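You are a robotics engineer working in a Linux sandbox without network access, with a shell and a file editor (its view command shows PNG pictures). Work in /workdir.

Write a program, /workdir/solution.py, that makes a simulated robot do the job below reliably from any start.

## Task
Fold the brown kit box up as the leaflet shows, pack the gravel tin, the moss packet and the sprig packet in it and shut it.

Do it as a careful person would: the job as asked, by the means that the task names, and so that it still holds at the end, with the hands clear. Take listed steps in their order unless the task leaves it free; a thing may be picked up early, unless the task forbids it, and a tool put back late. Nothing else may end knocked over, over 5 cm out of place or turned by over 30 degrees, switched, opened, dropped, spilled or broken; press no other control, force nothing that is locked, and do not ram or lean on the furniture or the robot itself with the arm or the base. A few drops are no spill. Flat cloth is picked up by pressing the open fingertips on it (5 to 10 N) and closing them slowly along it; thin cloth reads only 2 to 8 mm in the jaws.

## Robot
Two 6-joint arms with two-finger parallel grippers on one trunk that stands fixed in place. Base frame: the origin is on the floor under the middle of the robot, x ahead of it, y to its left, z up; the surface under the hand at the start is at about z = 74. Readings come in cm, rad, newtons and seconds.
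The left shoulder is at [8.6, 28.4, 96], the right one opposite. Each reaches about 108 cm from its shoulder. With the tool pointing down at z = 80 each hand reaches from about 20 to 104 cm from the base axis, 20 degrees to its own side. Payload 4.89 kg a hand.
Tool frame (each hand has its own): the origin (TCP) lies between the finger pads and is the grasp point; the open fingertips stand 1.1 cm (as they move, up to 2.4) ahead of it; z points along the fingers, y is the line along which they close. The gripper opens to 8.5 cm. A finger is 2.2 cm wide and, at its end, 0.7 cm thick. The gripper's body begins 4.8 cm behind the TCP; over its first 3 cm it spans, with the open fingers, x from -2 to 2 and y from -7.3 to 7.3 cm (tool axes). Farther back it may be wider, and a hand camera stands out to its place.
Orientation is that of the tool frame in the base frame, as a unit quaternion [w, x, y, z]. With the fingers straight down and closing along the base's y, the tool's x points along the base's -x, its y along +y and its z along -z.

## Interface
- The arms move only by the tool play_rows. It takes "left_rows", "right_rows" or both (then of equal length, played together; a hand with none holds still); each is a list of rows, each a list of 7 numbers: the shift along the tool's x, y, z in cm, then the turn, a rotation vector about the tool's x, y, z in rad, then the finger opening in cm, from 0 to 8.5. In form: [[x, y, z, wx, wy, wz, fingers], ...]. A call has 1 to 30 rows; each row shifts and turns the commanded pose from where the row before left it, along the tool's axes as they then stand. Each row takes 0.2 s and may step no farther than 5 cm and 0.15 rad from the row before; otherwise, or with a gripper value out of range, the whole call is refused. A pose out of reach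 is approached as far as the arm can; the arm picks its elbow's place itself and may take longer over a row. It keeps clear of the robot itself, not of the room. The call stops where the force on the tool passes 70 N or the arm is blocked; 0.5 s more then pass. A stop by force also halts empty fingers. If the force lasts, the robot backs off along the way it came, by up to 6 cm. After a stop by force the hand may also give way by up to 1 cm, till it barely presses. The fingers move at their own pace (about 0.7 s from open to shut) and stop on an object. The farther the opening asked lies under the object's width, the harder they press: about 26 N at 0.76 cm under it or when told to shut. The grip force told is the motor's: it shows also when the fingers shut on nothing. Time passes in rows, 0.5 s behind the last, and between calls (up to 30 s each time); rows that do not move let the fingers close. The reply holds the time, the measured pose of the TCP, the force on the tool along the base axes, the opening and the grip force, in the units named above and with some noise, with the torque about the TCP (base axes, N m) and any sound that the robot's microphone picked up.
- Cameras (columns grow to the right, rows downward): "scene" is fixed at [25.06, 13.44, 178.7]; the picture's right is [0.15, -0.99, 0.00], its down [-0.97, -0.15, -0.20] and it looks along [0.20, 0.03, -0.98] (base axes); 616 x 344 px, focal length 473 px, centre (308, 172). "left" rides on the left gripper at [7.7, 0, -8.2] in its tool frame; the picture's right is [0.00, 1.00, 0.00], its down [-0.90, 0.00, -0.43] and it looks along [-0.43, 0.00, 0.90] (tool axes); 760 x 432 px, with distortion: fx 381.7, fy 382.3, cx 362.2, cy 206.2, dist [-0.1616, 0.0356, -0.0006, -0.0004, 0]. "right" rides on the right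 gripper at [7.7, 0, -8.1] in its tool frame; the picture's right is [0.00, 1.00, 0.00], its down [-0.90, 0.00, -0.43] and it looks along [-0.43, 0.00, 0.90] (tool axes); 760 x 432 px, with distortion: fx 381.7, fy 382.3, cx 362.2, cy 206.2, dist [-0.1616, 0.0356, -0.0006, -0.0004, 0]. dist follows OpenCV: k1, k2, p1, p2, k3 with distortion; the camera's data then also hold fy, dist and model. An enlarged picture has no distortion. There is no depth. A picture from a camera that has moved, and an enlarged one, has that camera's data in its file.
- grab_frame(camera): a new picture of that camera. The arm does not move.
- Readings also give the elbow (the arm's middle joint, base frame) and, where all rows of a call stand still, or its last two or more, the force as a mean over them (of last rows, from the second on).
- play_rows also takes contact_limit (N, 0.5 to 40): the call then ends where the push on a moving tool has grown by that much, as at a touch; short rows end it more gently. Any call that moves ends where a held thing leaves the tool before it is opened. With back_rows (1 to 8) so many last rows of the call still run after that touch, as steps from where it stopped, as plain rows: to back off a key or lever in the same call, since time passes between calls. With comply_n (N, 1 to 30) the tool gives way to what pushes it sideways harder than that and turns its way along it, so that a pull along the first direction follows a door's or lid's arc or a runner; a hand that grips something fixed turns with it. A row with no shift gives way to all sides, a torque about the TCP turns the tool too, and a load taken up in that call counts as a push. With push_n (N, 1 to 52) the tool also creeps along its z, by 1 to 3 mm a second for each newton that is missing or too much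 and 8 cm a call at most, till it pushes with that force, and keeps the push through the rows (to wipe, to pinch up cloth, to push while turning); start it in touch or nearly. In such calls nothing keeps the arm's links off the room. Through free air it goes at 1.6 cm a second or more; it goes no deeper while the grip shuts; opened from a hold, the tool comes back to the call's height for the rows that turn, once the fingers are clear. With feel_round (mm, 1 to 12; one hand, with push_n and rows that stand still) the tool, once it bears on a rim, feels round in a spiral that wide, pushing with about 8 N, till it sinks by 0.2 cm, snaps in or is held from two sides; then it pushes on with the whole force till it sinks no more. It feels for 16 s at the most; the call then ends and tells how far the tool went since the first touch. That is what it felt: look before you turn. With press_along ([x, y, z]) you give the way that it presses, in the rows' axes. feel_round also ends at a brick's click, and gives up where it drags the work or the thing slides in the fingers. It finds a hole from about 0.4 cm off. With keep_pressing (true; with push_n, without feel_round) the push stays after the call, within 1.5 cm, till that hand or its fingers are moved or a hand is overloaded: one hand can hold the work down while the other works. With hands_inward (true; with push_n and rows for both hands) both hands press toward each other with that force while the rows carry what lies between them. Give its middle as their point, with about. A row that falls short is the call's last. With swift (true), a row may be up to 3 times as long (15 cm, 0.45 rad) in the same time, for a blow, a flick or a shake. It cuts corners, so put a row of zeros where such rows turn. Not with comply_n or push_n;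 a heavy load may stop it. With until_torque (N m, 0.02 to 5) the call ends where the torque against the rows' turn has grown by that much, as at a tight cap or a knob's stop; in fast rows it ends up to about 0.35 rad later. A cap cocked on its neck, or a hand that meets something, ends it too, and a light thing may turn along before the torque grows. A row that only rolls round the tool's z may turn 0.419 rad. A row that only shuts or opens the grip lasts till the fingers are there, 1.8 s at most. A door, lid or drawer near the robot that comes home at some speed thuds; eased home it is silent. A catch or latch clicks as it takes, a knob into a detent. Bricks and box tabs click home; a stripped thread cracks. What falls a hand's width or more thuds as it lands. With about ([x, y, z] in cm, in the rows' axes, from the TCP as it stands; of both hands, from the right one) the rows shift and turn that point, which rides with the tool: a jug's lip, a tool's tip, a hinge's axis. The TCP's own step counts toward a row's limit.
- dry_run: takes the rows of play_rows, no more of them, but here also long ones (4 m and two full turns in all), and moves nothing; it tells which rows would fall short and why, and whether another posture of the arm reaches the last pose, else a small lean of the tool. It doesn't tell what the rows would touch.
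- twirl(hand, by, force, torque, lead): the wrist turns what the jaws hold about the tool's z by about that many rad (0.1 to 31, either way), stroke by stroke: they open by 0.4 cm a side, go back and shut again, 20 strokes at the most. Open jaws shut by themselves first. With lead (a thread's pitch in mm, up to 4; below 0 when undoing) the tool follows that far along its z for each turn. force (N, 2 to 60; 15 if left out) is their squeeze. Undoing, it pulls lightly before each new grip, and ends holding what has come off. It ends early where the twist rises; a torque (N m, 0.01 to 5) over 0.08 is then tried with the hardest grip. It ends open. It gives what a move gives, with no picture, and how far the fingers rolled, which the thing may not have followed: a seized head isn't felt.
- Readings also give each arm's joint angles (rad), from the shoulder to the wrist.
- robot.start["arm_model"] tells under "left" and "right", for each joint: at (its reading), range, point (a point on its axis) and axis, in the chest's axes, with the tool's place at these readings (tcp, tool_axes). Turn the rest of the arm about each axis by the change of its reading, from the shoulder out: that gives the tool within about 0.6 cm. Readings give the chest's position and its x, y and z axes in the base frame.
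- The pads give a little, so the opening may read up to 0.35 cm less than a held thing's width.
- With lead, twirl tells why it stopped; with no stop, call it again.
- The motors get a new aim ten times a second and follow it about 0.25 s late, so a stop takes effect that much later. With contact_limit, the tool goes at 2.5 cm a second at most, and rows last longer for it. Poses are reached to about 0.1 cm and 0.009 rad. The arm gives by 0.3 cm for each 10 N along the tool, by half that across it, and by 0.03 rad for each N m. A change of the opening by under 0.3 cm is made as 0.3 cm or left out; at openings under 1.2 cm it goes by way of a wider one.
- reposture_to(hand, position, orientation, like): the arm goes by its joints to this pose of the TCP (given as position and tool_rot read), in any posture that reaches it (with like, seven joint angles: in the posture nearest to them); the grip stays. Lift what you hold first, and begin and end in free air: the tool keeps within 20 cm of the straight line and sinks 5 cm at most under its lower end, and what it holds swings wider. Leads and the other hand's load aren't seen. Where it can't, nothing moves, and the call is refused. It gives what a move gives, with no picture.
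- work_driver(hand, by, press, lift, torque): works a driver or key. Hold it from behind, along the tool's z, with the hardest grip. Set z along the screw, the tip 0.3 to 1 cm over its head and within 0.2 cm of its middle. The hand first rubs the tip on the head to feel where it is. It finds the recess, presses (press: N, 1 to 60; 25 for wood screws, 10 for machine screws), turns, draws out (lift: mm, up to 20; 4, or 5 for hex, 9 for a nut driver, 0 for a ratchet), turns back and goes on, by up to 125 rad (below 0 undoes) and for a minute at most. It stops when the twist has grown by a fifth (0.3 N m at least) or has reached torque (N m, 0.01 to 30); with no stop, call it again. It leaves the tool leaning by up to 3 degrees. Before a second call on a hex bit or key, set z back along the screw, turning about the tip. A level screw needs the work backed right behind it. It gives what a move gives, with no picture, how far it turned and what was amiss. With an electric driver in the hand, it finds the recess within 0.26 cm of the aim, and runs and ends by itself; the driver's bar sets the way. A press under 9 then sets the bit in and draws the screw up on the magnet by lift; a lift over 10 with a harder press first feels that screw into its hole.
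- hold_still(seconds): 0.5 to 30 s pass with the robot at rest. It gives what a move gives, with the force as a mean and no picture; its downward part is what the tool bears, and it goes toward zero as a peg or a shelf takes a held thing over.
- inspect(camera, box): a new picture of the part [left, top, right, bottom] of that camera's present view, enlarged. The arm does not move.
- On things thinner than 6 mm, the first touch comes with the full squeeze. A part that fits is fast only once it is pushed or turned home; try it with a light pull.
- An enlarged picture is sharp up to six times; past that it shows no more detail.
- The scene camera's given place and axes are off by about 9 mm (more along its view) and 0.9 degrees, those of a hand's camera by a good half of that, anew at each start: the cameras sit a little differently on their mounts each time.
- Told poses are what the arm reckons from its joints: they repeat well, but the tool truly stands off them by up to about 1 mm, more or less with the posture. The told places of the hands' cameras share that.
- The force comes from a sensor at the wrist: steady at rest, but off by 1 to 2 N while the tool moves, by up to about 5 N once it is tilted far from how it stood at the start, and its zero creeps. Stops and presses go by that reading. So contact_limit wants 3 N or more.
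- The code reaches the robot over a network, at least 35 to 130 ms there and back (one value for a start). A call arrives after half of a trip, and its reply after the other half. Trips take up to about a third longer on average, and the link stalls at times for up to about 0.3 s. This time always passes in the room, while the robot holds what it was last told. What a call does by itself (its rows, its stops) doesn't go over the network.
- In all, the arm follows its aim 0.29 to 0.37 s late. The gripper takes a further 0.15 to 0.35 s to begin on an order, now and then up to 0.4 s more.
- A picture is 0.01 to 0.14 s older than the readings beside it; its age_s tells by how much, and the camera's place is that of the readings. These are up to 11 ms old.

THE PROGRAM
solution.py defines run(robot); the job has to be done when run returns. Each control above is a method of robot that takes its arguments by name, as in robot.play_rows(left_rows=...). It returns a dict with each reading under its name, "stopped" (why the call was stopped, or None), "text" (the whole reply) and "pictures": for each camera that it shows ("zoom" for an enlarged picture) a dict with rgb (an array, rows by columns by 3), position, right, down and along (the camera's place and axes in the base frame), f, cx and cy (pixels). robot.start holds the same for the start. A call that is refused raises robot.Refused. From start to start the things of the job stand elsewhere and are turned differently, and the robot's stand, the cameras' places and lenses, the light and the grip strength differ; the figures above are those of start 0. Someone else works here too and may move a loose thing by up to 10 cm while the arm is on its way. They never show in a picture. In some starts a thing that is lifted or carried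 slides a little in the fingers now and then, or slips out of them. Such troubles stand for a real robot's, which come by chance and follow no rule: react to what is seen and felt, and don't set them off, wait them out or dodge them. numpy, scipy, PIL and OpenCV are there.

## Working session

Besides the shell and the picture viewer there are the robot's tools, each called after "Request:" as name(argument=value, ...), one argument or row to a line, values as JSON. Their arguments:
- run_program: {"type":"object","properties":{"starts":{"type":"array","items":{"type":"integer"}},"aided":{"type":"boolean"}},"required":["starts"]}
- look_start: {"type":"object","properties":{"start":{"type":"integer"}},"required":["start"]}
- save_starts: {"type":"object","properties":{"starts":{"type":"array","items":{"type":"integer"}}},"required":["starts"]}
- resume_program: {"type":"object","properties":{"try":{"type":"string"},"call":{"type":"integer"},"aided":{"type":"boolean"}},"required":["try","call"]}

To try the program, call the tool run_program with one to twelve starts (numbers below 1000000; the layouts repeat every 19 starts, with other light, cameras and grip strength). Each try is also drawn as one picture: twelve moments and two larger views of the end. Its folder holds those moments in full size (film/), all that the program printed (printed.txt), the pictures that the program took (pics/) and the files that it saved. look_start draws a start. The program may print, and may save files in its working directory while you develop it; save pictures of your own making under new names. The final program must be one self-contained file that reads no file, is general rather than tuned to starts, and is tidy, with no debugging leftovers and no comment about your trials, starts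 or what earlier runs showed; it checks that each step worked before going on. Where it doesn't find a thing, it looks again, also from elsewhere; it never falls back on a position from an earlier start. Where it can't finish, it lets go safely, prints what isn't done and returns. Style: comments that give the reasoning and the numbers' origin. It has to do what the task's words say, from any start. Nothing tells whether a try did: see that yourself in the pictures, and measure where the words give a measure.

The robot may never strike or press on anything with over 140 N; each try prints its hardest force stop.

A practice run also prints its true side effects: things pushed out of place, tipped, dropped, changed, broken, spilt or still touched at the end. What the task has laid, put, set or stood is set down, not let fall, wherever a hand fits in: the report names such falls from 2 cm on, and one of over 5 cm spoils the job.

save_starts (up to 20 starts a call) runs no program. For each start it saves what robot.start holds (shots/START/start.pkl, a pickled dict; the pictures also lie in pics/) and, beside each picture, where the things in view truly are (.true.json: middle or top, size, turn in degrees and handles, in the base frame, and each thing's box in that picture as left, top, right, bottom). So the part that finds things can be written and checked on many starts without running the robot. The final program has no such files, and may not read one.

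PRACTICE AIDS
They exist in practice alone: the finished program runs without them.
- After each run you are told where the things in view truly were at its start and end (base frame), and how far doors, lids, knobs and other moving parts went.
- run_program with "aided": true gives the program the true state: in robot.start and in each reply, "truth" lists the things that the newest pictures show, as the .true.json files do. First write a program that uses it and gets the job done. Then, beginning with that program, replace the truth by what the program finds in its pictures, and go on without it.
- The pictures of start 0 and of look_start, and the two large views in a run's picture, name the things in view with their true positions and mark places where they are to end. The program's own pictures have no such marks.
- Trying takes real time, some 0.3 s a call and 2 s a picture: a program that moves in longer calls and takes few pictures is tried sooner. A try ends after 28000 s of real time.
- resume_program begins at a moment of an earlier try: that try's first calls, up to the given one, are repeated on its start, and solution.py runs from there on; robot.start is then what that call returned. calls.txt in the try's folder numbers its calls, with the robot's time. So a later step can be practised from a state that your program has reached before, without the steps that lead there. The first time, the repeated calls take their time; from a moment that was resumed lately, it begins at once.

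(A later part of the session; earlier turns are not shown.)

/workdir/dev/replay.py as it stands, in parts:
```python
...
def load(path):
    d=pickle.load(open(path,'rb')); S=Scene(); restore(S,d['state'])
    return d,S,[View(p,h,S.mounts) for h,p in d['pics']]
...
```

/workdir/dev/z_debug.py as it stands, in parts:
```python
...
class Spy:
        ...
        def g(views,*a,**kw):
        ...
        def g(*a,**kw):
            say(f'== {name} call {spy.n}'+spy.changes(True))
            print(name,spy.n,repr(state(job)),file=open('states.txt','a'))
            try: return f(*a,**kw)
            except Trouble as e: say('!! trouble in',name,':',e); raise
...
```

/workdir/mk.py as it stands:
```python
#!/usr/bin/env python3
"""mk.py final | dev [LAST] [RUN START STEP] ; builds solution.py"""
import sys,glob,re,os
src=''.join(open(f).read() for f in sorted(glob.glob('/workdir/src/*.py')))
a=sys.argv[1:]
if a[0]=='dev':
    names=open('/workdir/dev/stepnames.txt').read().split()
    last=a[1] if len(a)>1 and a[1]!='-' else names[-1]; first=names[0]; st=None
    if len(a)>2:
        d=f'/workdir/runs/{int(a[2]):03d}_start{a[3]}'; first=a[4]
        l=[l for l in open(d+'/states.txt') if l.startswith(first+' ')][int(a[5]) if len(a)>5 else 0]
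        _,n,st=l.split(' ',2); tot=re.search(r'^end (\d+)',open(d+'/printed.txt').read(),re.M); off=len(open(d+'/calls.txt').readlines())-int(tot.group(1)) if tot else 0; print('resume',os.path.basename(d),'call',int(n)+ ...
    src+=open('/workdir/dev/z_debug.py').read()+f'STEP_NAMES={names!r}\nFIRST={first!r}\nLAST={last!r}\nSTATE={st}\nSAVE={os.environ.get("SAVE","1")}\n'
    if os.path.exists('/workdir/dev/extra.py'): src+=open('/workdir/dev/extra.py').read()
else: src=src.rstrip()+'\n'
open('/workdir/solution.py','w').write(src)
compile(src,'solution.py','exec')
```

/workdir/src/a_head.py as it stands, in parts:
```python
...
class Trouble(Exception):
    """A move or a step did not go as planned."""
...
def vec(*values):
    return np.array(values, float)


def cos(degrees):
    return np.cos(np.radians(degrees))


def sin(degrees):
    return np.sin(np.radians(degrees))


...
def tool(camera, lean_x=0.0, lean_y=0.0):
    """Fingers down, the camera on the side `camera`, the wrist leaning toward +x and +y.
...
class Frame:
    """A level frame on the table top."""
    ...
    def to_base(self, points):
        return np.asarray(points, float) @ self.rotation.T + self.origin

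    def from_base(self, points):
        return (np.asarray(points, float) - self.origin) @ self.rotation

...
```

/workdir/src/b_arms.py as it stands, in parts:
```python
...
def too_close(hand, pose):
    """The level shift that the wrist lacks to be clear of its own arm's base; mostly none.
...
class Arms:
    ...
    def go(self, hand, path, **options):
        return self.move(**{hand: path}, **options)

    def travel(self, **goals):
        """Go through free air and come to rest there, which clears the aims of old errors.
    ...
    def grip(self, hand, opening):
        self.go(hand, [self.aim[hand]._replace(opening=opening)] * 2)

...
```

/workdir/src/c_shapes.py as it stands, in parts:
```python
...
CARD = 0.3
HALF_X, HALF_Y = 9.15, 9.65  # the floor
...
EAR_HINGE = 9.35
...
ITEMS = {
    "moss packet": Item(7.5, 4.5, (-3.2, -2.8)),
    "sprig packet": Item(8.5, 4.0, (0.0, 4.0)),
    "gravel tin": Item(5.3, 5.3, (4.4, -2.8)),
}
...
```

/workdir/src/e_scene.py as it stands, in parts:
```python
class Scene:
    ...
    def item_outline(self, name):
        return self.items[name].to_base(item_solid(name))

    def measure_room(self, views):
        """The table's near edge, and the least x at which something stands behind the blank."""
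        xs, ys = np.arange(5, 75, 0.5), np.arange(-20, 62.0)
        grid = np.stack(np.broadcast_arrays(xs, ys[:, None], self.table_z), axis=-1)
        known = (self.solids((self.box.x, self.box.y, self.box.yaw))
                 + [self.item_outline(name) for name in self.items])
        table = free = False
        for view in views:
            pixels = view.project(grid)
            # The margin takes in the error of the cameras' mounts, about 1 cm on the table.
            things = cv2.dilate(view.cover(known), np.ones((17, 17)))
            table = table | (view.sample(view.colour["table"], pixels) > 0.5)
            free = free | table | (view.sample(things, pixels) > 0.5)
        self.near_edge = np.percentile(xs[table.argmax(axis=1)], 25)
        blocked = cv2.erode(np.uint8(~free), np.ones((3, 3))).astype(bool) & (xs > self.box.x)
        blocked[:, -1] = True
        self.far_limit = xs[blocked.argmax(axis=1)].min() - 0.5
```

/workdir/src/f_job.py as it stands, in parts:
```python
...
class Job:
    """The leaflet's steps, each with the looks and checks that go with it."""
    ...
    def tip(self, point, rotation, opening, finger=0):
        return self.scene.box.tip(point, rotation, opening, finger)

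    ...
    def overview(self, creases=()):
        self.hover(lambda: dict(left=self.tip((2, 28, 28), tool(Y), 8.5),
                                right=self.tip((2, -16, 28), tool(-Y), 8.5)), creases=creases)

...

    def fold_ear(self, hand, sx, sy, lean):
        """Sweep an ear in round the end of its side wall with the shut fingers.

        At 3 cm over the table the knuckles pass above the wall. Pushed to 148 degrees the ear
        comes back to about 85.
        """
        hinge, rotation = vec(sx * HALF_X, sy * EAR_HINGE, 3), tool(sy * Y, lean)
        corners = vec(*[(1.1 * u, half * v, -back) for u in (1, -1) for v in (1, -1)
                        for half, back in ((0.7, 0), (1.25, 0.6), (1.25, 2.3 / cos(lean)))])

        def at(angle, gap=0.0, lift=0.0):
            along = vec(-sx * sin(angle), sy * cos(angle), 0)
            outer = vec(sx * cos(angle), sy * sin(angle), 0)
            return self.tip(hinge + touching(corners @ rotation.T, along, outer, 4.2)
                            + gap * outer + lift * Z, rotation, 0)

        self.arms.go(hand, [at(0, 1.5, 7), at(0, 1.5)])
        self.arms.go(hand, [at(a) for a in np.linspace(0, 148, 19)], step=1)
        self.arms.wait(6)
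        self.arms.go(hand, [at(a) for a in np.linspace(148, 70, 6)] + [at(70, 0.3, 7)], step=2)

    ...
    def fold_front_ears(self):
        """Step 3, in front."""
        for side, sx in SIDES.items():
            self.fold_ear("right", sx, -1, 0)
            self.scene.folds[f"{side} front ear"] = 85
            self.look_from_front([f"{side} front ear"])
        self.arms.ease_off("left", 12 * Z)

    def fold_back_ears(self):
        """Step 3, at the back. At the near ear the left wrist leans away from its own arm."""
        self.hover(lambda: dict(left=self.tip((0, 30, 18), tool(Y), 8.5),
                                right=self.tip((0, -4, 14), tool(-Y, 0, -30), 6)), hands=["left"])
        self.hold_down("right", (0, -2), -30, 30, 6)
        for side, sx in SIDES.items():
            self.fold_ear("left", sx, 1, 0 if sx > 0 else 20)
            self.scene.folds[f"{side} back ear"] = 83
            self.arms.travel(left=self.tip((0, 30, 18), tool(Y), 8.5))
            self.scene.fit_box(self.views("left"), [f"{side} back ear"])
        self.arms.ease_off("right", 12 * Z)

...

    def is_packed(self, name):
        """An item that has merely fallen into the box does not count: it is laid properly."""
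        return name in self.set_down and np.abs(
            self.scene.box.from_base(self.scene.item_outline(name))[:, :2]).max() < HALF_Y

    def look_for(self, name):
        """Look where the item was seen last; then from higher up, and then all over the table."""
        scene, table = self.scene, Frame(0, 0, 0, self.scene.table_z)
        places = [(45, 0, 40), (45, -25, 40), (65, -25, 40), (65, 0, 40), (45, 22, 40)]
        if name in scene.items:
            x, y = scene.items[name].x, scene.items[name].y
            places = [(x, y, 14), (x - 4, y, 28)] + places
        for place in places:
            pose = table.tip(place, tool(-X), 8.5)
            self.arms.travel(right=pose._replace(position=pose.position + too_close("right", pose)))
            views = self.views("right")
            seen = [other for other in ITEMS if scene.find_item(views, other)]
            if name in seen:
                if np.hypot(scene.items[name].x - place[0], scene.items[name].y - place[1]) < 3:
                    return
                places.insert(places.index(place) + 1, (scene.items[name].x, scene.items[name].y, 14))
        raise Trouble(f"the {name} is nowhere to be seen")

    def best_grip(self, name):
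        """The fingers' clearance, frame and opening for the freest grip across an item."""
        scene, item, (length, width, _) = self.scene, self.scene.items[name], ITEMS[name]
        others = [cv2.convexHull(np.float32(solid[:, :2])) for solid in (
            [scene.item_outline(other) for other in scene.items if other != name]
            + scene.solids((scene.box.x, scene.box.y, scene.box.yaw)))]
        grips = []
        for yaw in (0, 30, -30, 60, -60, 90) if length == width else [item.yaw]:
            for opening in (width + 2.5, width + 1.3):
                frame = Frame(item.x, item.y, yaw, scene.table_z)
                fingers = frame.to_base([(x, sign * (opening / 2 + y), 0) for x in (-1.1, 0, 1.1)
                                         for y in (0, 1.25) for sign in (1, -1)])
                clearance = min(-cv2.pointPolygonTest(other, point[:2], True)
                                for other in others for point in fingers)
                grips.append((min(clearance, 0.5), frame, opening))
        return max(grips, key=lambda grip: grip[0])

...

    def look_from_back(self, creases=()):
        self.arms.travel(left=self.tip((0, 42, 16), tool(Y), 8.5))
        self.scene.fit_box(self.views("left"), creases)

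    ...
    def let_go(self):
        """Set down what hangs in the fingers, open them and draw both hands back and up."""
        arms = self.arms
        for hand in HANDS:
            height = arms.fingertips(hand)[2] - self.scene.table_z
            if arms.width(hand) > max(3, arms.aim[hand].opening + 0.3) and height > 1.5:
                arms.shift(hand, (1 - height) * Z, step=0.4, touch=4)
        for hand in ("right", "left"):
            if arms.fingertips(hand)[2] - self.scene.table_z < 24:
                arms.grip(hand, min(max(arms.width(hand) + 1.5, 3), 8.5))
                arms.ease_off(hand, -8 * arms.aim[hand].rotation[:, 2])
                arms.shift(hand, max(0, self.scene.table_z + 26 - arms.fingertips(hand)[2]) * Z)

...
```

```bash
cd /workdir; python3 - <<'E'
p='src/f_job.py'; s=open(p).read()
a=s.index('    def is_packed('); b=s.index('    def look_for(')
s=s[:a]+'''    def in_box(self, name):
        return name in self.scene.items and np.abs(
            self.scene.box.from_base(self.scene.item_outline(name))[:, :2]).max() < HALF_Y

'''+s[b:]
a=s.index('    def best_grip('); b=s.index('    def look_from_back(')
s=s[:a]+'''    def best_grip(self, name, shift=(0, 0)):
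        """The freest grip across an item, were it moved by `shift`: clearance, frame, opening."""
        scene, item, (length, width, _) = self.scene, self.scene.items[name], ITEMS[name]
        grips = []
        for yaw in (0, 30, -30, 60, -60, 90) if length == width else [item.yaw]:
            for opening in (width + 2.5, width + 1.3):
                frame = Frame(item.x + shift[0], item.y + shift[1], yaw, scene.table_z)
                # The fingers' backs, and the links that stand out 3.5 cm over their tips.
                hand = [(x, sign * (opening / 2 + y), z) for x in (-1.3, 0, 1.3) for sign in (1, -1)
                        for y, z in ((0, 0.8), (0.6, 0.8), (1.25, 1.4), (1.65, 4.3), (2.05, 4.3))]
                grips.append((min(scene.clearance(frame.to_base(hand), name), 0.5), frame, opening))
        return max(grips, key=lambda grip: grip[0])

    def nudge(self, name):
        """Draw an item clear of its neighbours with the fingertips on its top."""
        arms, scene, item = self.arms, self.scene, self.scene.items[name]
        low, high = scene.near_edge + 6, scene.far_limit - 6

        def merit(shift):
            way = [scene.item_outline(name) + part * shift for part in (0.3, 0.6, 1)]
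            if (not min(low, item.x) <= item.x + shift[0] <= max(high, item.x)
                    or scene.clearance(np.concatenate(way), name) < -0.1):
                return -9
            return self.best_grip(name, shift)[0]

        shift = max((length * vec(cos(a), sin(a), 0) for length in (2, 4, 6)
                     for a in range(0, 360, 30)), key=merit)
        rotation = tool(shift / np.linalg.norm(shift) * (-1 if shift[0] > 0 else 1))
        table, top = Frame(item.x, item.y, 0, scene.table_z), 0.5 * shift / np.linalg.norm(shift)
        arms.travel(right=table.tip(top + 9 * Z, rotation, 0))
        arms.go("right", table.tip(top + 1.5 * Z, rotation, 0), step=0.3, touch=4)
        # The pads creep over it by a fifth of their way.
        arms.shift("right", -0.15 * Z)
        arms.shift("right", 1.2 * shift, step=0.4, touch=12)
        arms.shift("right", 9 * Z)

    def pack_item(self, name):
        arms, spot = self.arms, ITEMS[name].spot
        _, frame, opening = self.best_grip(name)
        # Close to the robot, the wrist leans away from its own arm.
        shift = too_close("right", frame.tip((0, 0, 0.8), tool(-X), opening)) @ frame.rotation
        rotation = tool(-X, *np.degrees(shift[:2] / 26))
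        floor = CARD * self.in_box(name)
        arms.travel(right=frame.tip((0, 0, 8), rotation, opening))
        if arms.go("right", frame.tip((0, 0, floor + 0.8), rotation, opening), step=0.5, touch=5):
            raise Trouble(f"a finger has landed on something beside the {name}")
        arms.grip("right", 0)
        width = arms.width("right")

        def carry(frame, points, **options):
            poses = [frame.tip(point, rotation, width)._replace(opening=0) for point in points]
            arms.go("right", poses, carrying=True, **options)
            if arms.width("right") < max(1.5, width - 0.5):
                raise Trouble(f"the {name} is not between the fingers")

        # Carried at 8.5 cm, an item clears the walls even if it sags in the fingers.
        carry(frame, [(0, 0, floor + 0.8)])
        carry(frame, [(0, 0, 8.5)], step=3)
        carry(self.scene.box, [(*spot, 8.5), (*spot, 4)], step=3)
        carry(self.scene.box, [(*spot, 0.6 + CARD)], step=0.4, touch=4)
        self.set_down.add(name)
        self.scene.items[name] = Frame(*self.scene.box.to_base((*spot, 0))[:2], self.scene.box.yaw,
                                       self.scene.table_z)
        arms.grip("right", min(width + 1.1, 8.5))
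        arms.shift("right", 9 * Z)

    def pack(self):
        """The item with the most room for the fingers goes first.

        One that has merely fallen into the box goes before all: it is taken up and laid properly.
        """
        self.overview()
        self.arms.travel(left=self.tip((2, 34, 25), tool(Y), 8.5))
        attempts = dict.fromkeys(ITEMS, 0)

        def urgency(name):
            clearance = self.best_grip(name)[0] if name in self.scene.items else -9
            return 20 * self.in_box(name) + clearance - attempts[name]

        while True:
            waiting = [name for name in ITEMS if not self.in_box(name)
                       or name not in self.set_down and attempts[name] < 5]
            if not waiting:
                return
            name = max(waiting, key=urgency)
            attempts[name] += 1
            if attempts[name] > 6:
                raise Trouble(f"the {name} does not get into the box")
            self.set_down.discard(name)
            self.look_for(name)
            try:
                if self.best_grip(name)[0] < 0 and attempts[name] % 2 or attempts[name] == 4:
                    self.nudge(name)
                    self.look_for(name)
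                self.pack_item(name)
            except Trouble as trouble:
                print(f"Trying again: {trouble}")
                self.let_go()
            self.look_for(name)

'''+s[b:]
s=s.replace("if arms.width(hand) > max(3, arms.aim[hand].opening + 0.3) and height > 1.5:","if arms.width(hand) > arms.aim[hand].opening + 1.5 and height > 1.5:")
open(p,'w').write(s)
p='src/e_scene.py'; s=open(p).read()
s=s.replace('''    def measure_room(''','''    def clearance(self, points, name):
        """The least level distance of `points` from the box and the items other than `name`."""
        solids = (self.solids((self.box.x, self.box.y, self.box.yaw))[1:]
                  + [self.item_outline(other) for other in self.items if other != name])
        return min((-cv2.pointPolygonTest(outline, point[:2], True) for solid in solids
                    for outline in [cv2.convexHull(np.float32(solid[:, :2]))]
                    for point in points if point[2] < solid[:, 2].max()), default=np.inf)

    def measure_room(''')
open(p,'w').write(s)
E
./mk.py dev - 65 0 pack; python3 - <<'E'
exec(open('/workdir/dev/replay.py').read())
import json,time
class R: start=pickle.load(open('/workdir/shots/0/start.pkl','rb'))
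for s in range(19):
    t=json.load(open(glob.glob(f'/workdir/shots/{s}/pics/*scene*.true.json')[0])); t=t['things'] if isinstance(t,dict) else t
    T={x['name']:x for x in t}; j=Job(R); S=j.scene; S.box=Frame(46,24,0,74)
    S.folds=dict.fromkeys(["far side", "near side", "far front ear", "near front ear","front wall", "wall top", "inner wall"], 90)
    S.items={n:Frame(*T[n]['centre'][:2],(T[n]['yaw']+90)%180-90,74) for n in ITEMS}; o=[]; t0=time.time()
    while S.items:
        n=max(S.items,key=lambda n:j.best_grip(n)[0]); g=j.best_grip(n); o.append(f'{n[:4]} {g[0]:.1f} w{g[2]-ITEMS[n].width:.1f}'); del S.items[n]
    print(s,o,round(time.time()-t0,1))
E
```

```text
resume 065_start0 call 172 (offset 172 )
0 ['moss 0.5 w2.5', 'spri 0.5 w2.5', 'grav 0.5 w2.5'] 0.1
1 ['moss 0.5 w2.5', 'spri 0.5 w2.5', 'grav 0.5 w2.5'] 0.1
2 ['moss 0.5 w2.5', 'spri 0.5 w2.5', 'grav 0.5 w2.5'] 0.1
3 ['moss 0.5 w2.5', 'spri 0.5 w2.5', 'grav 0.5 w2.5'] 0.1
4 ['moss 0.5 w2.5', 'spri 0.5 w2.5', 'grav 0.5 w2.5'] 0.1
5 ['moss 0.5 w2.5', 'spri 0.5 w2.5', 'grav 0.5 w2.5'] 0.1
6 ['moss 0.5 w2.5', 'spri 0.5 w2.5', 'grav 0.5 w2.5'] 0.1
7 ['moss 0.5 w2.5', 'spri 0.5 w2.5', 'grav 0.5 w2.5'] 0.1
8 ['moss 0.5 w2.5', 'spri 0.5 w2.5', 'grav 0.5 w2.5'] 0.1
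9 ['moss 0.5 w2.5', 'spri 0.5 w2.5', 'grav 0.5 w2.5'] 0.1
10 ['moss 0.5 w2.5', 'spri 0.5 w2.5', 'grav 0.5 w2.5'] 0.1
11 ['moss 0.5 w2.5', 'spri 0.5 w2.5', 'grav 0.5 w2.5'] 0.1
12 ['moss 0.5 w2.5', 'spri 0.5 w2.5', 'grav 0.5 w2.5'] 0.1
13 ['moss 0.5 w2.5', 'spri 0.5 w2.5', 'grav 0.5 w2.5'] 0.1
14 ['moss 0.5 w2.5', 'spri 0.5 w2.5', 'grav 0.5 w2.5'] 0.1
15 ['moss 0.5 w2.5', 'spri 0.5 w2.5', 'grav 0.5 w2.5'] 0.1
16 ['moss 0.5 w2.5', 'spri 0.5 w2.5', 'grav 0.5 w2.5'] 0.1
17 ['moss 0.5 w2.5', 'spri 0.5 w2.5', 'grav 0.5 w2.5'] 0.1
18 ['moss 0.5 w2.5', 'spri 0.5 w2.5', 'grav 0.5 w2.5'] 0.1
```

Request:
resume_program(
  try="065_start0",
  call=205,
  aided=true,
)

```text
start 0: the program ran to its end; ended at 768 s after 178 calls; force stops 0; side effects: none; picture: runs/066_start0/film.png
truly, at the start (base frame, cm): brown kit box middle [42.5, 22.5, 74.1], turned -8.0 degrees; gravel tin middle [48.6, -15.0, 75.0], turned -128.0 degrees; brown kit box inside top [42.5, 22.7, 74.3], turned -8.0 degrees; moss packet middle [36.6, -18.9, 75.0], turned 28.0 degrees; sprig packet middle [67.0, -2.5, 75.0], turned -123.0 degrees; leaflet middle [77.9, 28.3, 87.3], turned -91.0 degrees; brown kit box right lid wing middle [56.8, 45.1, 74.1], turned to 0.0 degrees (shut 90.0, open 0.0); brown kit box right back ear middle [56.0, 32.9, 74.1], turned to 0.0 degrees (shut 90.0, open 0.0); brown kit box lid middle [46.0, 46.4, 74.1], turned to 0.0 degrees (shut 90.0, open 0.0); brown kit box back wall middle [44.3, 34.7, 74.1], turned to -0.0 degrees (shut 90.0, open 0.0); brown kit box right side middle [54.2, 20.8, 74.1], turned to 0.0 degrees (shut 90.0, open 0.0); brown kit box lid flap middle [47.7, 57.6, 74.1], turned to 0.0 degrees (shut 90.0, open 0.0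); brown kit box right front ear middle [52.4, 8.6, 74.1], turned to -0.0 degrees (shut 90.0, open 0.0); brown kit box left lid wing middle [35.4, 48.3, 74.1], turned to 0.0 degrees (shut 90.0, open 0.0); brown kit box left back ear middle [32.6, 36.4, 74.1], turned to 0.0 degrees (shut 90.0, open 0.0); brown kit box inner wall middle [39.8, 4.4, 74.1], turned to -0.0 degrees (shut 90.0, open 0.0)
truly, at the end (base frame, cm): brown kit box middle [49.1, -26.4, 74.1], turned 2.0 degrees; gravel tin middle [53.2, -27.9, 75.3], turned -126.0 degrees; brown kit box inside top [49.1, -26.2, 74.3], turned 2.0 degrees; moss packet middle [45.6, -28.3, 75.3], turned 1.0 degrees; sprig packet middle [48.6, -21.6, 75.3], turned -179.0 degrees; brown kit box lid flap middle [47.9, 1.4, 89.2], turned to 68.0 degrees (shut 90.0, open 0.0); brown kit box right lid wing middle [56.9, -5.4, 82.9], turned to 90.5 degrees (shut 90.0, open 0.0); brown kit box lid middle [48.2, -4.6, 81.1], turned to 32.6 degrees (shut 90.0, open 0.0); brown kit box left lid wing middle [39.5, -6.1, 82.9], turned to 90.7 degrees (shut 90.0, open 0.0); brown kit box wall top middle [49.5, -35.7, 79.5], turned to 77.0 degrees (shut 90.0, open 0.0); brown kit box inner wall middle [49.4, -35.4, 77.0], turned to 102.1 degrees (shut 90.0, open 0.0); brown kit box front wall middle [49.5, -36.1, 76.8], turned to 89.6 degrees (shut 90.0, open 0.0); brown kit box right front ear middle [55.7, -35.5, 76.9], turned to 89.6 degrees (shut 90.0, open 0.0); brown kit box left front ear middle [43.2, -36.0, 76.9], turned to 89.6 degrees (shut 90.0, open 0.0); brown kit box right side middle [58.3, -26.0, 76.8], turned to 88.6 degrees (shut 90.0, open 0.0); brown kit box left side middle [39.9, -26.8, 76.8], turned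 to 88.6 degrees (shut 90.0, open 0.0)
truly, parts that move: brown kit box right lid wing turns from 90 (shut) to 0 (open) degrees: 0 at the start, 0 to 154.6 on the way, 90.5 at the end; brown kit box right back ear turns from 90 (shut) to 0 (open) degrees: 0 at the start, 0 to 87 on the way, 79 at the end; brown kit box lid turns from 90 (shut) to 0 (open) degrees: 0 at the start, -2.5 to 83.7 on the way, 32.6 at the end; brown kit box back wall turns from 90 (shut) to 0 (open) degrees: -0 at the start, -0.2 to 47.6 on the way, 9 at the end; brown kit box right side turns from 90 (shut) to 0 (open) degrees: 0 at the start, 0 to 91 on the way, 88.6 at the end; brown kit box lid flap turns from 90 (shut) to 0 (open) degrees: 0 at the start, 0 to 120.7 on the way, 68 at the end; brown kit box right front ear turns from 90 (shut) to 0 (open) degrees: -0 at the start, -0 to 89.9 on the way, 89.6 at the end; brown kit box left lid wing turns from 90 (shut) to 0 (open) degrees: 0 at the start, 0 to 154.7 on the way, 90.7 at the end
The box is folded, packed and shut.
end 178 calls 768 s sim, 250 s real  NS=89 FS=89 NFE=90 FFE=90 NBE=78 FBE=79 FW=90 WT=77 IW=102 BW=9 LID=33 NW=91 FWG=90 FL=68
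```

```bash
cd /workdir; cut -c1-150 runs/066_start0/log.txt | grep -v "find_item" | sed -n '8,24p';  cut -c1-170 runs/066_start0/log.txt | sed -n '/== shut/,$p' | head -30; cut -c1-170 runs/049_start0/printed.txt | head -4; cut -c1-170 runs/050_start0/printed.txt | head -6
```

```text
   8   432 hold
  10   434 play r[-11.81 -41.99  28.03] w8.51 F[ 0 -1  0]
  11   435 hold
  13   438 play r[-2.91 -0.63 14.11] w8.51 F[0 0 0]
  14   439 hold
  16   440 play r[-3.25 -2.89  7.96] w5.84 F[0 0 0]
  17   441 hold
  18   445 play r[-3.29 -2.84  1.19] w5.84 F[0 0 0]
  19   447 play r[-3.29 -2.84  0.94] w4.39 F[0 0 0]
  20   448 play r[-3.26 -2.85  1.11] w4.39 F[0 0 0]
  21   449 play r[-3.27 -2.86  8.55] w4.39 F[ 0 -1  0]
  22   450 play r[-3.24 -2.81  4.03] w4.39 F[ 0 -1  0]
  23   453 play r[-3.24 -2.84  0.91] w4.39 F[0 0 0]
  24   454 play r[-3.23 -2.84  1.1 ] w5.52 F[0 0 0]
  25   456 play r[-3.25 -2.77 10.18] w5.52 F[0 0 0]
  26   457 play r[-3.25 -2.85 14.  ] w8.51 F[ 0 -1 -1]
  27   458 hold
== shut call 134 NS=88 FS=91 NFE=90 FFE=90 NBE=78 FBE=79 FW=90 WT=77 IW=102 NW=91 FWG=91 FL=62
 135   684 play l[ 2.06 28.04 27.99] w8.51 F[0 1 0] r[  1.9  -15.95  27.99] w8.49 F[0 0 0]
 136   685 hold
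   #33 fit_box [47.74 -7.83 -0.71] z73.98 err [-0.17  0.19 -0.71] back wall=1/0.2 lid=-0/-0.2 
 139   688 play r[-0.02 -9.25 11.53] w3.04 F[-1 -1  0]
 140   689 hold
 141   694 play r[-0.03 -9.23  2.33] w3.04 F[0 0 0]
 142   696 play r[-0.01 -9.25  2.37] w0.97 F[-1  0  0]
 143   699 play l[-0.18 39.89 10.02] w0.00 F[-1  2 -2] LID=-1 off[0.28 0.04 0.04]
 144   700 hold off[0.28 0.04 0.04]
 145   701 play l[-0.02 36.99  1.98] w0.00 F[ 0  2 -2] off[0.28 0.04 0.04]
 146   703 play r[-0.07 -9.82  2.38] w0.97 F[0 0 0] tilt11
 147   704 play l[ 0.03 32.13  1.33] w0.00 F[ 0  3 -2] tilt11
 148   706 play l[ 0.05 31.31  4.91] w0.00 F[ 0  2 -2] r[-0.03 -9.25  2.36] w0.97 F[ 0 -2  0] FS=89 LID=2 off[ 0.29  0.06 -0.18]
 149   710 play l[ 0.05  8.79 20.34] w0.00 F[ 0  3 -1] LID=84 off[ 0.29  0.06 -0.18]
 150   712 play l[ 0.07  9.21 14.63] w0.00 F[0 3 0] LID=71 off[ 0.3   0.01 -0.4 ]
 151   714 play r[-0.02 -9.26  2.45] w3.04 F[ 0 -1  0] off[ 0.29 -0.01 -0.18]
 152   715 play r[-0.02 -9.29  7.36] w3.04 F[ 0 -1  0] BW=44 off[ 0.29 -0.01 -0.16]
 153   718 play r[ 0.05 -8.52  6.98] w0.00 F[ 1 -2  0] NBE=85 LID=70 off[ 0.29 -0.01 -0.18]
 154   720 play r[ 0.03 -8.49  6.42] w0.00 F[ 1 -1  0] off[ 0.29 -0.01 -0.16] STOP touch
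 155   722 play r[ 0.03 -8.48  6.39] w0.00 F[-1 -1  9] off[ 0.29 -0.01 -0.16]
 156   724 play l[ 0.09  1.87 12.28] w0.00 F[ 0  3 -1] LID=68 off[ 0.59 -8.04  2.29]
 157   728 hold off[ 0.59 -8.04  2.29]
 158   729 play r[ 0.01 -8.42  5.16] w0.00 F[ 1 -1 -1] off[ 0.59 -8.04  2.29]
 159   731 play r[ -0.01 -22.04  14.02] w0.00 F[ 1 -1  0] FBE=86 BW=48 off[ 0.59 -8.07  2.19]
 160   732 play l[0.03 1.84 9.69] w0.00 F[0 3 1] off[ 0.66 -9.31  2.5 ]
 161   735 hold off[ 0.62 -9.31  2.79]
 162   739 play r[-0.08 -4.93 16.16] w7.08 F[-1 -1  1] NBE=81 FBE=81 BW=25 LID=34 FL=121 off[  1.32 -18.44   2.9 ]
 163   741 play r[-0.09 -7.38 11.73] w7.08 F[ 0 -1  0] NBE=78 FBE=79 BW=16 LID=47 FL=69 off[  1.33 -18.56   3.12]
 164   744 play l[-0.03 14.01  0.97] w8.49 F[1 2 0] BW=9 LID=33 FL=68 off[  1.33 -18.56   3.12]
STOPPED stopped in row 1 (right hand): the held thing left the tool; the commanded pose is now the measured one
pre3.95 [ 0.05 37.57  0.05] [-1.9 11.   5.1] RW=1 | [42.1, -8.0, 74.1] 0 t0
STOPPED stopped in row 3 (left hand): the held thing left the tool; the commanded pose is now the measured one
lifted  [ 0.07 37.64  0.69] [ 0.9  4.6 -0.9] RW=1 FL=8 | [42.1, -8.0, 74.1] 0 t0
578 slid    [-0.07  9.21 14.6 ] [-0.6  2.9 -0.6] BW=90 LID=7 LW=90 RW=91 FL=63 | [42.2, -8.0, 74.2] 0 t0
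588 held    [-0.05 -8.48  6.29] [-1.  -1.3  9.5] BW=90 LID=7 LW=90 RW=91 FL=63 | [42.2, -8.2, 74.1] 0 t0
594 140     [-0.11  1.95 12.38] [-0.1  2.7 -0.1] BW=90 LID=48 LW=90 RW=91 FL=63 | [42.2, -8.2, 74.1] 0 t0
601 155     [-0.1   1.88  9.76] [0.2 2.2 0.4] BW=90 LID=63 LW=90 RW=91 FL=63 | [42.2, -8.2, 74.1] 0 t0
607 e24     [-0.04 -3.79 11.61] [-0.7 -0.5  0.8] BW=90 LID=65 LW=90 RW=91 FL=63 | [42.2, -8.2, 74.1] 0 t0
610 stop    [-0.12 11.17  1.03] [-0.3  1.6 -0.1] BW=90 LID=65 LW=90 RW=91 FL=63 | [42.2, -8.2, 74.1] 0 t0
```

```bash
cd /workdir; cut -c1-130 runs/066_start0/log.txt | grep -vE "find_item (moss|gravel)|hold$" | sed -n '26,52p'; python3 - <<'E'
p='src/f_job.py'; s=open(p).read()
s=s.replace('''    def fold_ear(self, hand, sx, sy, lean):
        """Sweep an ear in round the end of its side wall with the shut fingers.

        At 3 cm over the table the knuckles pass above the wall. Pushed to 148 degrees the ear
        comes back to about 85.
        """
        hinge, rotation = vec(sx * HALF_X, sy * EAR_HINGE, 3), tool(sy * Y, lean)
''','''    def fold_ear(self, hand, sx, sy, lean, end):
        """Sweep an ear in to the angle `end` with the shut fingers, round its side wall.

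        At 3 cm over the table the knuckles pass above the wall, which leans out 0.7 cm there.
        """
        hinge, rotation = vec(sx * (HALF_X + 0.7), sy * EAR_HINGE, 3), tool(sy * Y, lean)
''')
s=s.replace("np.linspace(0, 148, 19)","np.linspace(0, end, 19)").replace("np.linspace(148, 70, 6)","np.linspace(end, 70, 6)")
s=s.replace('self.fold_ear("right", sx, -1, 0)','self.fold_ear("right", sx, -1, 0, 146)').replace('self.fold_ear("left", sx, 1, 0 if sx > 0 else 20)','self.fold_ear("left", sx, 1, 0 if sx > 0 else 20, 160)').replace('back ear"] = 83','back ear"] = 89')
open(p,'w').write(s)
E
./mk.py dev
```

```text
  35   468 play r[0.08 3.97 0.92] w3.91 F[0 0 0]
  36   469 play r[0.06 3.98 1.14] w3.91 F[0 0 0]
  37   470 play r[0.09 4.01 8.54] w3.91 F[ 0  0 -1]
  38   472 play r[0.01 4.02 3.99] w3.91 F[-1  0  0]
  39   474 play r[0.04 4.04 0.97] w3.91 F[ 0 -1  0]
  40   476 play r[0.03 4.03 1.08] w5.04 F[ 0 -1  0]
  41   477 play r[ 0.04  4.04 10.12] w5.04 F[0 0 0]
  42   478 play r[ 0.06  4.01 14.02] w8.51 F[0 0 0]
   #18 find_item sprig packet [46.34 26.26 -2.  ] err [ 0.14 -0.04  0.  ] 
  45   482 play r[  4.21 -37.05  14.06] w8.51 F[0 0 0]
   #21 find_item sprig packet [46.34 26.26 -2.  ] err [ 0.14 -0.04  0.  ] 
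  48   485 play r[  4.16 -37.05   8.06] w7.84 F[ 0 -1  0]
  50   490 play r[  4.21 -37.02   0.8 ] w7.84 F[0 0 0]
  51   493 play r[  4.22 -37.01   0.17] w5.29 F[ 0 -1  0]
  52   493 play r[  4.21 -37.02   0.8 ] w5.29 F[ 0 -1 -1]
  53   495 play r[  4.2  -37.1    8.56] w5.29 F[ 0  0 -1]
  54   498 play r[ 4.41 -2.85  4.08] w5.29 F[ 0  0 -1]
  55   500 play r[ 4.45 -2.83  0.99] w5.29 F[ 0 -1 -1]
  56   502 play r[ 4.44 -2.84  1.23] w6.39 F[0 0 0]
  57   503 play r[ 4.43 -2.85 10.25] w6.39 F[-1 -1  0]
  58   505 play r[ 4.45 -2.86 14.12] w8.51 F[-1 -1  0]
   #24 find_item sprig packet [46.34 26.26 -2.  ] err [ 0.14 -0.04  0.  ] 
== draw_tray_over call 60 NS=88 FS=91 NFE=90 FFE=90 NBE=83 FBE=87 FW=90 WT=76 IW=102 BW=30 LID=-2 FWG=1
  61   509 play l[ 2.02 28.02 27.96] w8.51 F[0 1 1] r[  1.99 -16.06  27.98] w8.51 F[-1  0  0]
   #26 fit_box [46.17 22.27 -2.51] z73.98 err [-0.22  0.22 -0.6 ] 
  65   514 play r[-0.05 -9.32 11.62] w3.04 F[0 0 0]
  67   519 play r[ 0.01 -9.32  2.66] w3.04 F[ 0 -1  0]
```

Request:
run_program(
  starts=[1,9,15],
  aided=true,
)

```text
start 1: the program ran to its end; ended at 438 s after 216 calls; force stops 0; side effects: none; picture: runs/067_start1/film.png
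truly, at the start (base frame, cm): brown kit box middle [39.5, 20.8, 74.1], turned 13.0 degrees; gravel tin middle [27.6, -5.4, 75.0], turned -50.0 degrees; brown kit box inside top [39.4, 21.0, 74.3], turned 13.0 degrees; moss packet middle [38.3, -8.5, 75.0], turned -53.0 degrees; sprig packet middle [56.5, -13.6, 75.0], turned -90.0 degrees; leaflet middle [73.6, 33.8, 87.3], turned -98.0 degrees; brown kit box right side middle [51.0, 23.6, 74.1], turned to 0.0 degrees (shut 90.0, open 0.0); brown kit box right back ear middle [48.1, 35.5, 74.1], turned to 0.0 degrees (shut 90.0, open 0.0); brown kit box right front ear middle [53.8, 11.7, 74.1], turned to -0.0 degrees (shut 90.0, open 0.0); brown kit box right lid wing middle [44.3, 47.2, 74.1], turned to 0.0 degrees (shut 90.0, open 0.0); brown kit box back wall middle [36.6, 32.8, 74.1], turned to -0.0 degrees (shut 90.0, open 0.0); brown kit box front wall middle [42.3, 8.8, 74.1], turned to -0.0 degrees (shut 90.0, open 0.0); brown kit box inner wall middle [43.7, 3.1, 74.1], turned to -0.0 degrees (shut 90.0, open 0.0); brown kit box lid middle [33.9, 44.3, 74.1], turned to 0.0 degrees (shut 90.0, open 0.0); brown kit box wall top middle [43.0, 5.9, 74.1], turned to -0.0 degrees (shut 90.0, open 0.0)
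truly, at the end (base frame, cm): brown kit box middle [43.7, 22.8, 74.1], turned -1.0 degrees; gravel tin middle [27.6, -5.4, 75.0], turned -50.0 degrees; brown kit box inside top [43.8, 23.0, 74.3], turned -1.0 degrees; moss packet middle [40.6, 20.2, 75.3], turned -1.0 degrees; sprig packet middle [43.8, 26.9, 75.3], turned -2.0 degrees; brown kit box lid flap middle [44.5, 54.4, 87.8], turned to 0.1 degrees (shut 90.0, open 0.0); leaflet middle [73.6, 33.8, 87.3], turned -98.0 degrees; brown kit box right lid wing middle [55.1, 44.7, 82.0], turned to 0.4 degrees (shut 90.0, open 0.0); brown kit box right back ear middle [50.2, 32.2, 76.8], turned to 86.5 degrees (shut 90.0, open 0.0); brown kit box right side middle [52.9, 22.6, 76.8], turned to 90.1 degrees (shut 90.0, open 0.0); brown kit box lid middle [44.3, 44.7, 81.8], turned to -1.3 degrees (shut 90.0, open 0.0); brown kit box back wall middle [44.0, 34.7, 75.6], turned to 33.0 degrees (shut 90.0, open 0.0); brown kit box right front ear middle [49.7, 13.3, 76.8], turned to 89.6 degrees (shut 90.0, open 0.0); brown kit box left lid wing middle [33.5, 45.3, 82.0], turned to 0.1 degrees (shut 90.0, open 0.0); brown kit box left back ear middle [37.7, 32.4, 76.8], turned to 87.9 degrees (shut 90.0, open 0.0); brown kit box wall top middle [43.5, 13.5, 79.4], turned to 93.4 degrees (shut 90.0, open 0.0)
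truly, parts that move: brown kit box right side turns from 90 (shut) to 0 (open) degrees: 0 at the start, 0 to 131.4 on the way, 90.1 at the end; brown kit box right back ear turns from 90 (shut) to 0 (open) degrees: 0 at the start, 0 to 148.7 on the way, 86.5 at the end; brown kit box right front ear turns from 90 (shut) to 0 (open) degrees: -0 at the start, -0 to 138 on the way, 89.6 at the end; brown kit box right lid wing turns from 90 (shut) to 0 (open) degrees: 0 at the start, 0 to 0.4 on the way, 0.4 at the end; brown kit box back wall turns from 90 (shut) to 0 (open) degrees: -0 at the start, -0 to 90.7 on the way, 33 at the end; brown kit box front wall turns from 90 (shut) to 0 (open) degrees: -0 at the start, -0 to 91.2 on the way, 89.5 at the end; brown kit box inner wall turns from 90 (shut) to 0 (open) degrees: -0 at the start, -0 to 119.9 on the way, 85.8 at the end; brown kit box lid turns from 90 (shut) to 0 (open) degrees: 0 at the start, -1.3 to 1.5 on the way, -1.3 at the end
Trouble in pack: right hand out of reach, approached as far as the arm can: row 5 (row 5: joint 3 at its end (1 is at the shoulder); short by 3.2 cm and 0.0 rad)
TROUBLE right hand out of reach, approached as far as the arm can: row 1 (row 1: joint 3 at its end (1 is at the shoulder); short by 1.0 cm and 0.0 rad)
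end 216 calls 438 s sim, 321 s real  NS=90 FS=90 NFE=90 FFE=90 NBE=88 FBE=86 FW=90 WT=93 IW=86 BW=33 LID=-1

start 9: the program ran to its end; ended at 1062 s after 515 calls; force stops 0; side effects: none; picture: runs/067_start9/film.png
truly, at the start (base frame, cm): brown kit box middle [39.8, 24.7, 74.1], turned 18.0 degrees; gravel tin middle [56.7, -17.1, 75.0], turned -77.0 degrees; brown kit box inside top [39.7, 24.9, 74.3], turned 18.0 degrees; moss packet middle [26.7, -11.0, 75.0], turned 50.0 degrees; sprig packet middle [38.3, -11.3, 75.0], turned -77.0 degrees; leaflet middle [68.3, 37.8, 87.3], turned -90.0 degrees; brown kit box right side middle [51.0, 28.4, 74.1], turned to 0.0 degrees (shut 90.0, open 0.0); brown kit box right back ear middle [47.2, 40.0, 74.1], turned to 0.0 degrees (shut 90.0, open 0.0); brown kit box right front ear middle [54.8, 16.7, 74.1], turned to -0.0 degrees (shut 90.0, open 0.0); brown kit box back wall middle [36.0, 36.5, 74.1], turned to -0.0 degrees (shut 90.0, open 0.0); brown kit box inner wall middle [45.4, 7.4, 74.1], turned to -0.0 degrees (shut 90.0, open 0.0); brown kit box front wall middle [43.6, 13.0, 74.1], turned to -0.0 degrees (shut 90.0, open 0.0); brown kit box right lid wing middle [42.5, 51.4, 74.1], turned to 0.0 degrees (shut 90.0, open 0.0); brown kit box wall top middle [44.5, 10.2, 74.1], turned to -0.0 degrees (shut 90.0, open 0.0); brown kit box lid middle [32.3, 47.7, 74.1], turned to 0.0 degrees (shut 90.0, open 0.0); brown kit box left side middle [28.5, 21.1, 74.1], turned to 0.0 degrees (shut 90.0, open 0.0)
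truly, at the end (base frame, cm): brown kit box wall top middle [40.0, -17.2, 79.5], turned to 89.1 degrees (shut 90.0, open 0.0); brown kit box lid flap middle [40.0, -16.4, 77.2], turned to 87.2 degrees (shut 90.0, open 0.0); brown kit box front wall middle [40.0, -17.6, 76.8], turned to 89.5 degrees (shut 90.0, open 0.0); brown kit box inner wall middle [40.0, -16.9, 76.9], turned to 90.1 degrees (shut 90.0, open 0.0); brown kit box lid middle [40.1, -7.2, 79.4], turned to 92.5 degrees (shut 90.0, open 0.0); brown kit box right lid wing middle [48.8, -7.7, 77.3], turned to 92.0 degrees (shut 90.0, open 0.0); brown kit box right side middle [49.3, -8.0, 76.8], turned to 89.3 degrees (shut 90.0, open 0.0); brown kit box back wall middle [40.3, 1.9, 76.8], turned to 87.6 degrees (shut 90.0, open 0.0); brown kit box left lid wing middle [31.5, -7.4, 77.3], turned to 90.6 degrees (shut 90.0, open 0.0); brown kit box left side middle [30.9, -7.7, 76.8], turned to 89.3 degrees (shut 90.0, open 0.0); leaflet middle [68.3, 37.8, 87.3], turned -90.0 degrees
truly, parts that move: brown kit box right side turns from 90 (shut) to 0 (open) degrees: 0 at the start, 0 to 132.6 on the way, 89.3 at the end; brown kit box right back ear turns from 90 (shut) to 0 (open) degrees: 0 at the start, -0.1 to 148.2 on the way, 89.5 at the end; brown kit box right front ear turns from 90 (shut) to 0 (open) degrees: -0 at the start, -0 to 138.5 on the way, 89.6 at the end; brown kit box back wall turns from 90 (shut) to 0 (open) degrees: -0 at the start, -0.2 to 90.5 on the way, 87.6 at the end; brown kit box inner wall turns from 90 (shut) to 0 (open) degrees: -0 at the start, -0 to 109.8 on the way, 90.1 at the end; brown kit box front wall turns from 90 (shut) to 0 (open) degrees: -0 at the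 start, -0 to 91 on the way, 89.5 at the end; brown kit box right lid wing turns from 90 (shut) to 0 (open) degrees: 0 at the start, 0 to 158.1 on the way, 92 at the end; brown kit box wall top turns from 90 (shut) to 0 (open) degrees: -0 at the start, -0 to 93.9 on the way, 89.1 at the end
Trying again: stopped in row 13 (right hand): the held thing left the tool; the commanded pose is now the measured one
Trying again: a finger has landed on something beside the gravel tin
Trying again: a finger has landed on something beside the gravel tin
Trouble in fold_wings_and_flap: the near wing does not stay up
Trouble in fold_wings_and_flap: the near wing does not stay up
The box is folded, packed and shut.
end 515 calls 1062 s sim, 714 s real  NS=89 FS=89 NFE=90 FFE=90 NBE=90 FBE=90 FW=90 WT=89 IW=90 BW=88 LID=92 NW=91 FWG=92 FL=87

start 15: the program ran to its end; ended at 393 s after 200 calls; force stops 0; side effects: none; picture: runs/067_start15/film.png
truly, at the start (base frame, cm): brown kit box middle [49.5, 11.6, 74.1], turned 23.0 degrees; gravel tin middle [44.3, -18.8, 75.0], turned 84.0 degrees; brown kit box inside top [49.4, 11.8, 74.3], turned 23.0 degrees; moss packet middle [61.5, -25.1, 75.0], turned -62.0 degrees; sprig packet middle [71.5, -23.5, 75.0], turned 159.0 degrees; brown kit box right side middle [60.3, 16.3, 74.1], turned to 0.0 degrees (shut 90.0, open 0.0); leaflet middle [86.2, 13.7, 87.3], turned -88.0 degrees; brown kit box right front ear middle [65.2, 5.1, 74.1], turned to -0.0 degrees (shut 90.0, open 0.0); brown kit box right back ear middle [55.4, 27.6, 74.1], turned to 0.0 degrees (shut 90.0, open 0.0); brown kit box front wall middle [54.4, 0.3, 74.1], turned to -0.0 degrees (shut 90.0, open 0.0); brown kit box back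 wall middle [44.6, 23.0, 74.1], turned to -0.0 degrees (shut 90.0, open 0.0); brown kit box wall top middle [55.5, -2.4, 74.1], turned to -0.0 degrees (shut 90.0, open 0.0); brown kit box inner wall middle [56.7, -5.1, 74.1], turned to -0.0 degrees (shut 90.0, open 0.0); brown kit box left front ear middle [43.5, -4.3, 74.1], turned to -0.0 degrees (shut 90.0, open 0.0); brown kit box right lid wing middle [49.6, 38.4, 74.1], turned to 0.0 degrees (shut 90.0, open 0.0); brown kit box left side middle [38.6, 7.0, 74.1], turned to 0.0 degrees (shut 90.0, open 0.0)
truly, at the end (base frame, cm): brown kit box middle [55.4, 22.8, 74.1], turned 2.0 degrees; gravel tin middle [44.3, -18.8, 75.0], turned 84.0 degrees; brown kit box inside top [55.4, 22.9, 74.3], turned 2.0 degrees; moss packet middle [61.5, -25.1, 75.0], turned -62.0 degrees; sprig packet middle [71.5, -23.5, 75.0], turned 159.0 degrees; brown kit box inner wall middle [55.7, 11.9, 80.6], turned to 44.9 degrees (shut 90.0, open 0.0); brown kit box wall top middle [55.7, 9.8, 78.6], turned to 44.3 degrees (shut 90.0, open 0.0); brown kit box right back ear middle [62.0, 32.4, 77.4], turned to 87.1 degrees (shut 90.0, open 0.0); brown kit box right side middle [65.1, 23.0, 76.7], turned to 77.0 degrees (shut 90.0, open 0.0); brown kit box front wall middle [55.7, 11.4, 76.2], turned to 51.2 degrees (shut 90.0, open 0.0); brown kit box right front ear middle [62.6, 13.2, 77.4], turned to 80.3 degrees (shut 90.0, open 0.0); brown kit box left front ear middle [48.7, 12.8, 77.4], turned to 80.4 degrees (shut 90.0, open 0.0); brown kit box back wall middle [55.0, 35.1, 74.2], turned to 0.0 degrees (shut 90.0, open 0.0); brown kit box left back ear middle [48.2, 31.9, 77.4], turned to 89.7 degrees (shut 90.0, open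 0.0); brown kit box right lid wing middle [65.5, 47.5, 74.2], turned to 0.1 degrees (shut 90.0, open 0.0); brown kit box lid middle [54.7, 46.9, 74.2], turned to -0.1 degrees (shut 90.0, open 0.0)
truly, parts that move: brown kit box right side turns from 90 (shut) to 0 (open) degrees: 0 at the start, 0 to 131.5 on the way, 77 at the end; brown kit box right front ear turns from 90 (shut) to 0 (open) degrees: -0 at the start, -0 to 137.4 on the way, 80.3 at the end; brown kit box right back ear turns from 90 (shut) to 0 (open) degrees: 0 at the start, 0 to 148.8 on the way, 87.1 at the end; brown kit box front wall turns from 90 (shut) to 0 (open) degrees: -0 at the start, -0 to 91.1 on the way, 51.2 at the end; brown kit box back wall turns from 90 (shut) to 0 (open) degrees: -0 at the start, -0.1 to 8.1 on the way, 0 at the end; brown kit box wall top turns from 90 (shut) to 0 (open) degrees: -0 at the start, -0 to 82.2 on the way, 44.3 at the end; brown kit box inner wall turns from 90 (shut) to 0 (open) degrees: -0 at the start, -0 to 75.6 on the way, 44.9 at the end; brown kit box left front ear turns from 90 (shut) to 0 (open) degrees: -0 at the start, -0 to 137.2 on the way, 80.4 at the end
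Trouble in roll_front_wall: the inner wall does not come up to the front wall
Trouble in roll_front_wall: the box is not seen where and as it should be
Trouble in roll_front_wall: the box is not seen where and as it should be
Not done: roll_front_wall, raise_back_wall, pack, draw_tray_over, fold_wings_and_flap, shut
end 200 calls 393 s sim, 300 s real  NS=76 FS=77 NFE=80 FFE=80 NBE=90 FBE=87 FW=51 WT=44 IW=45
```

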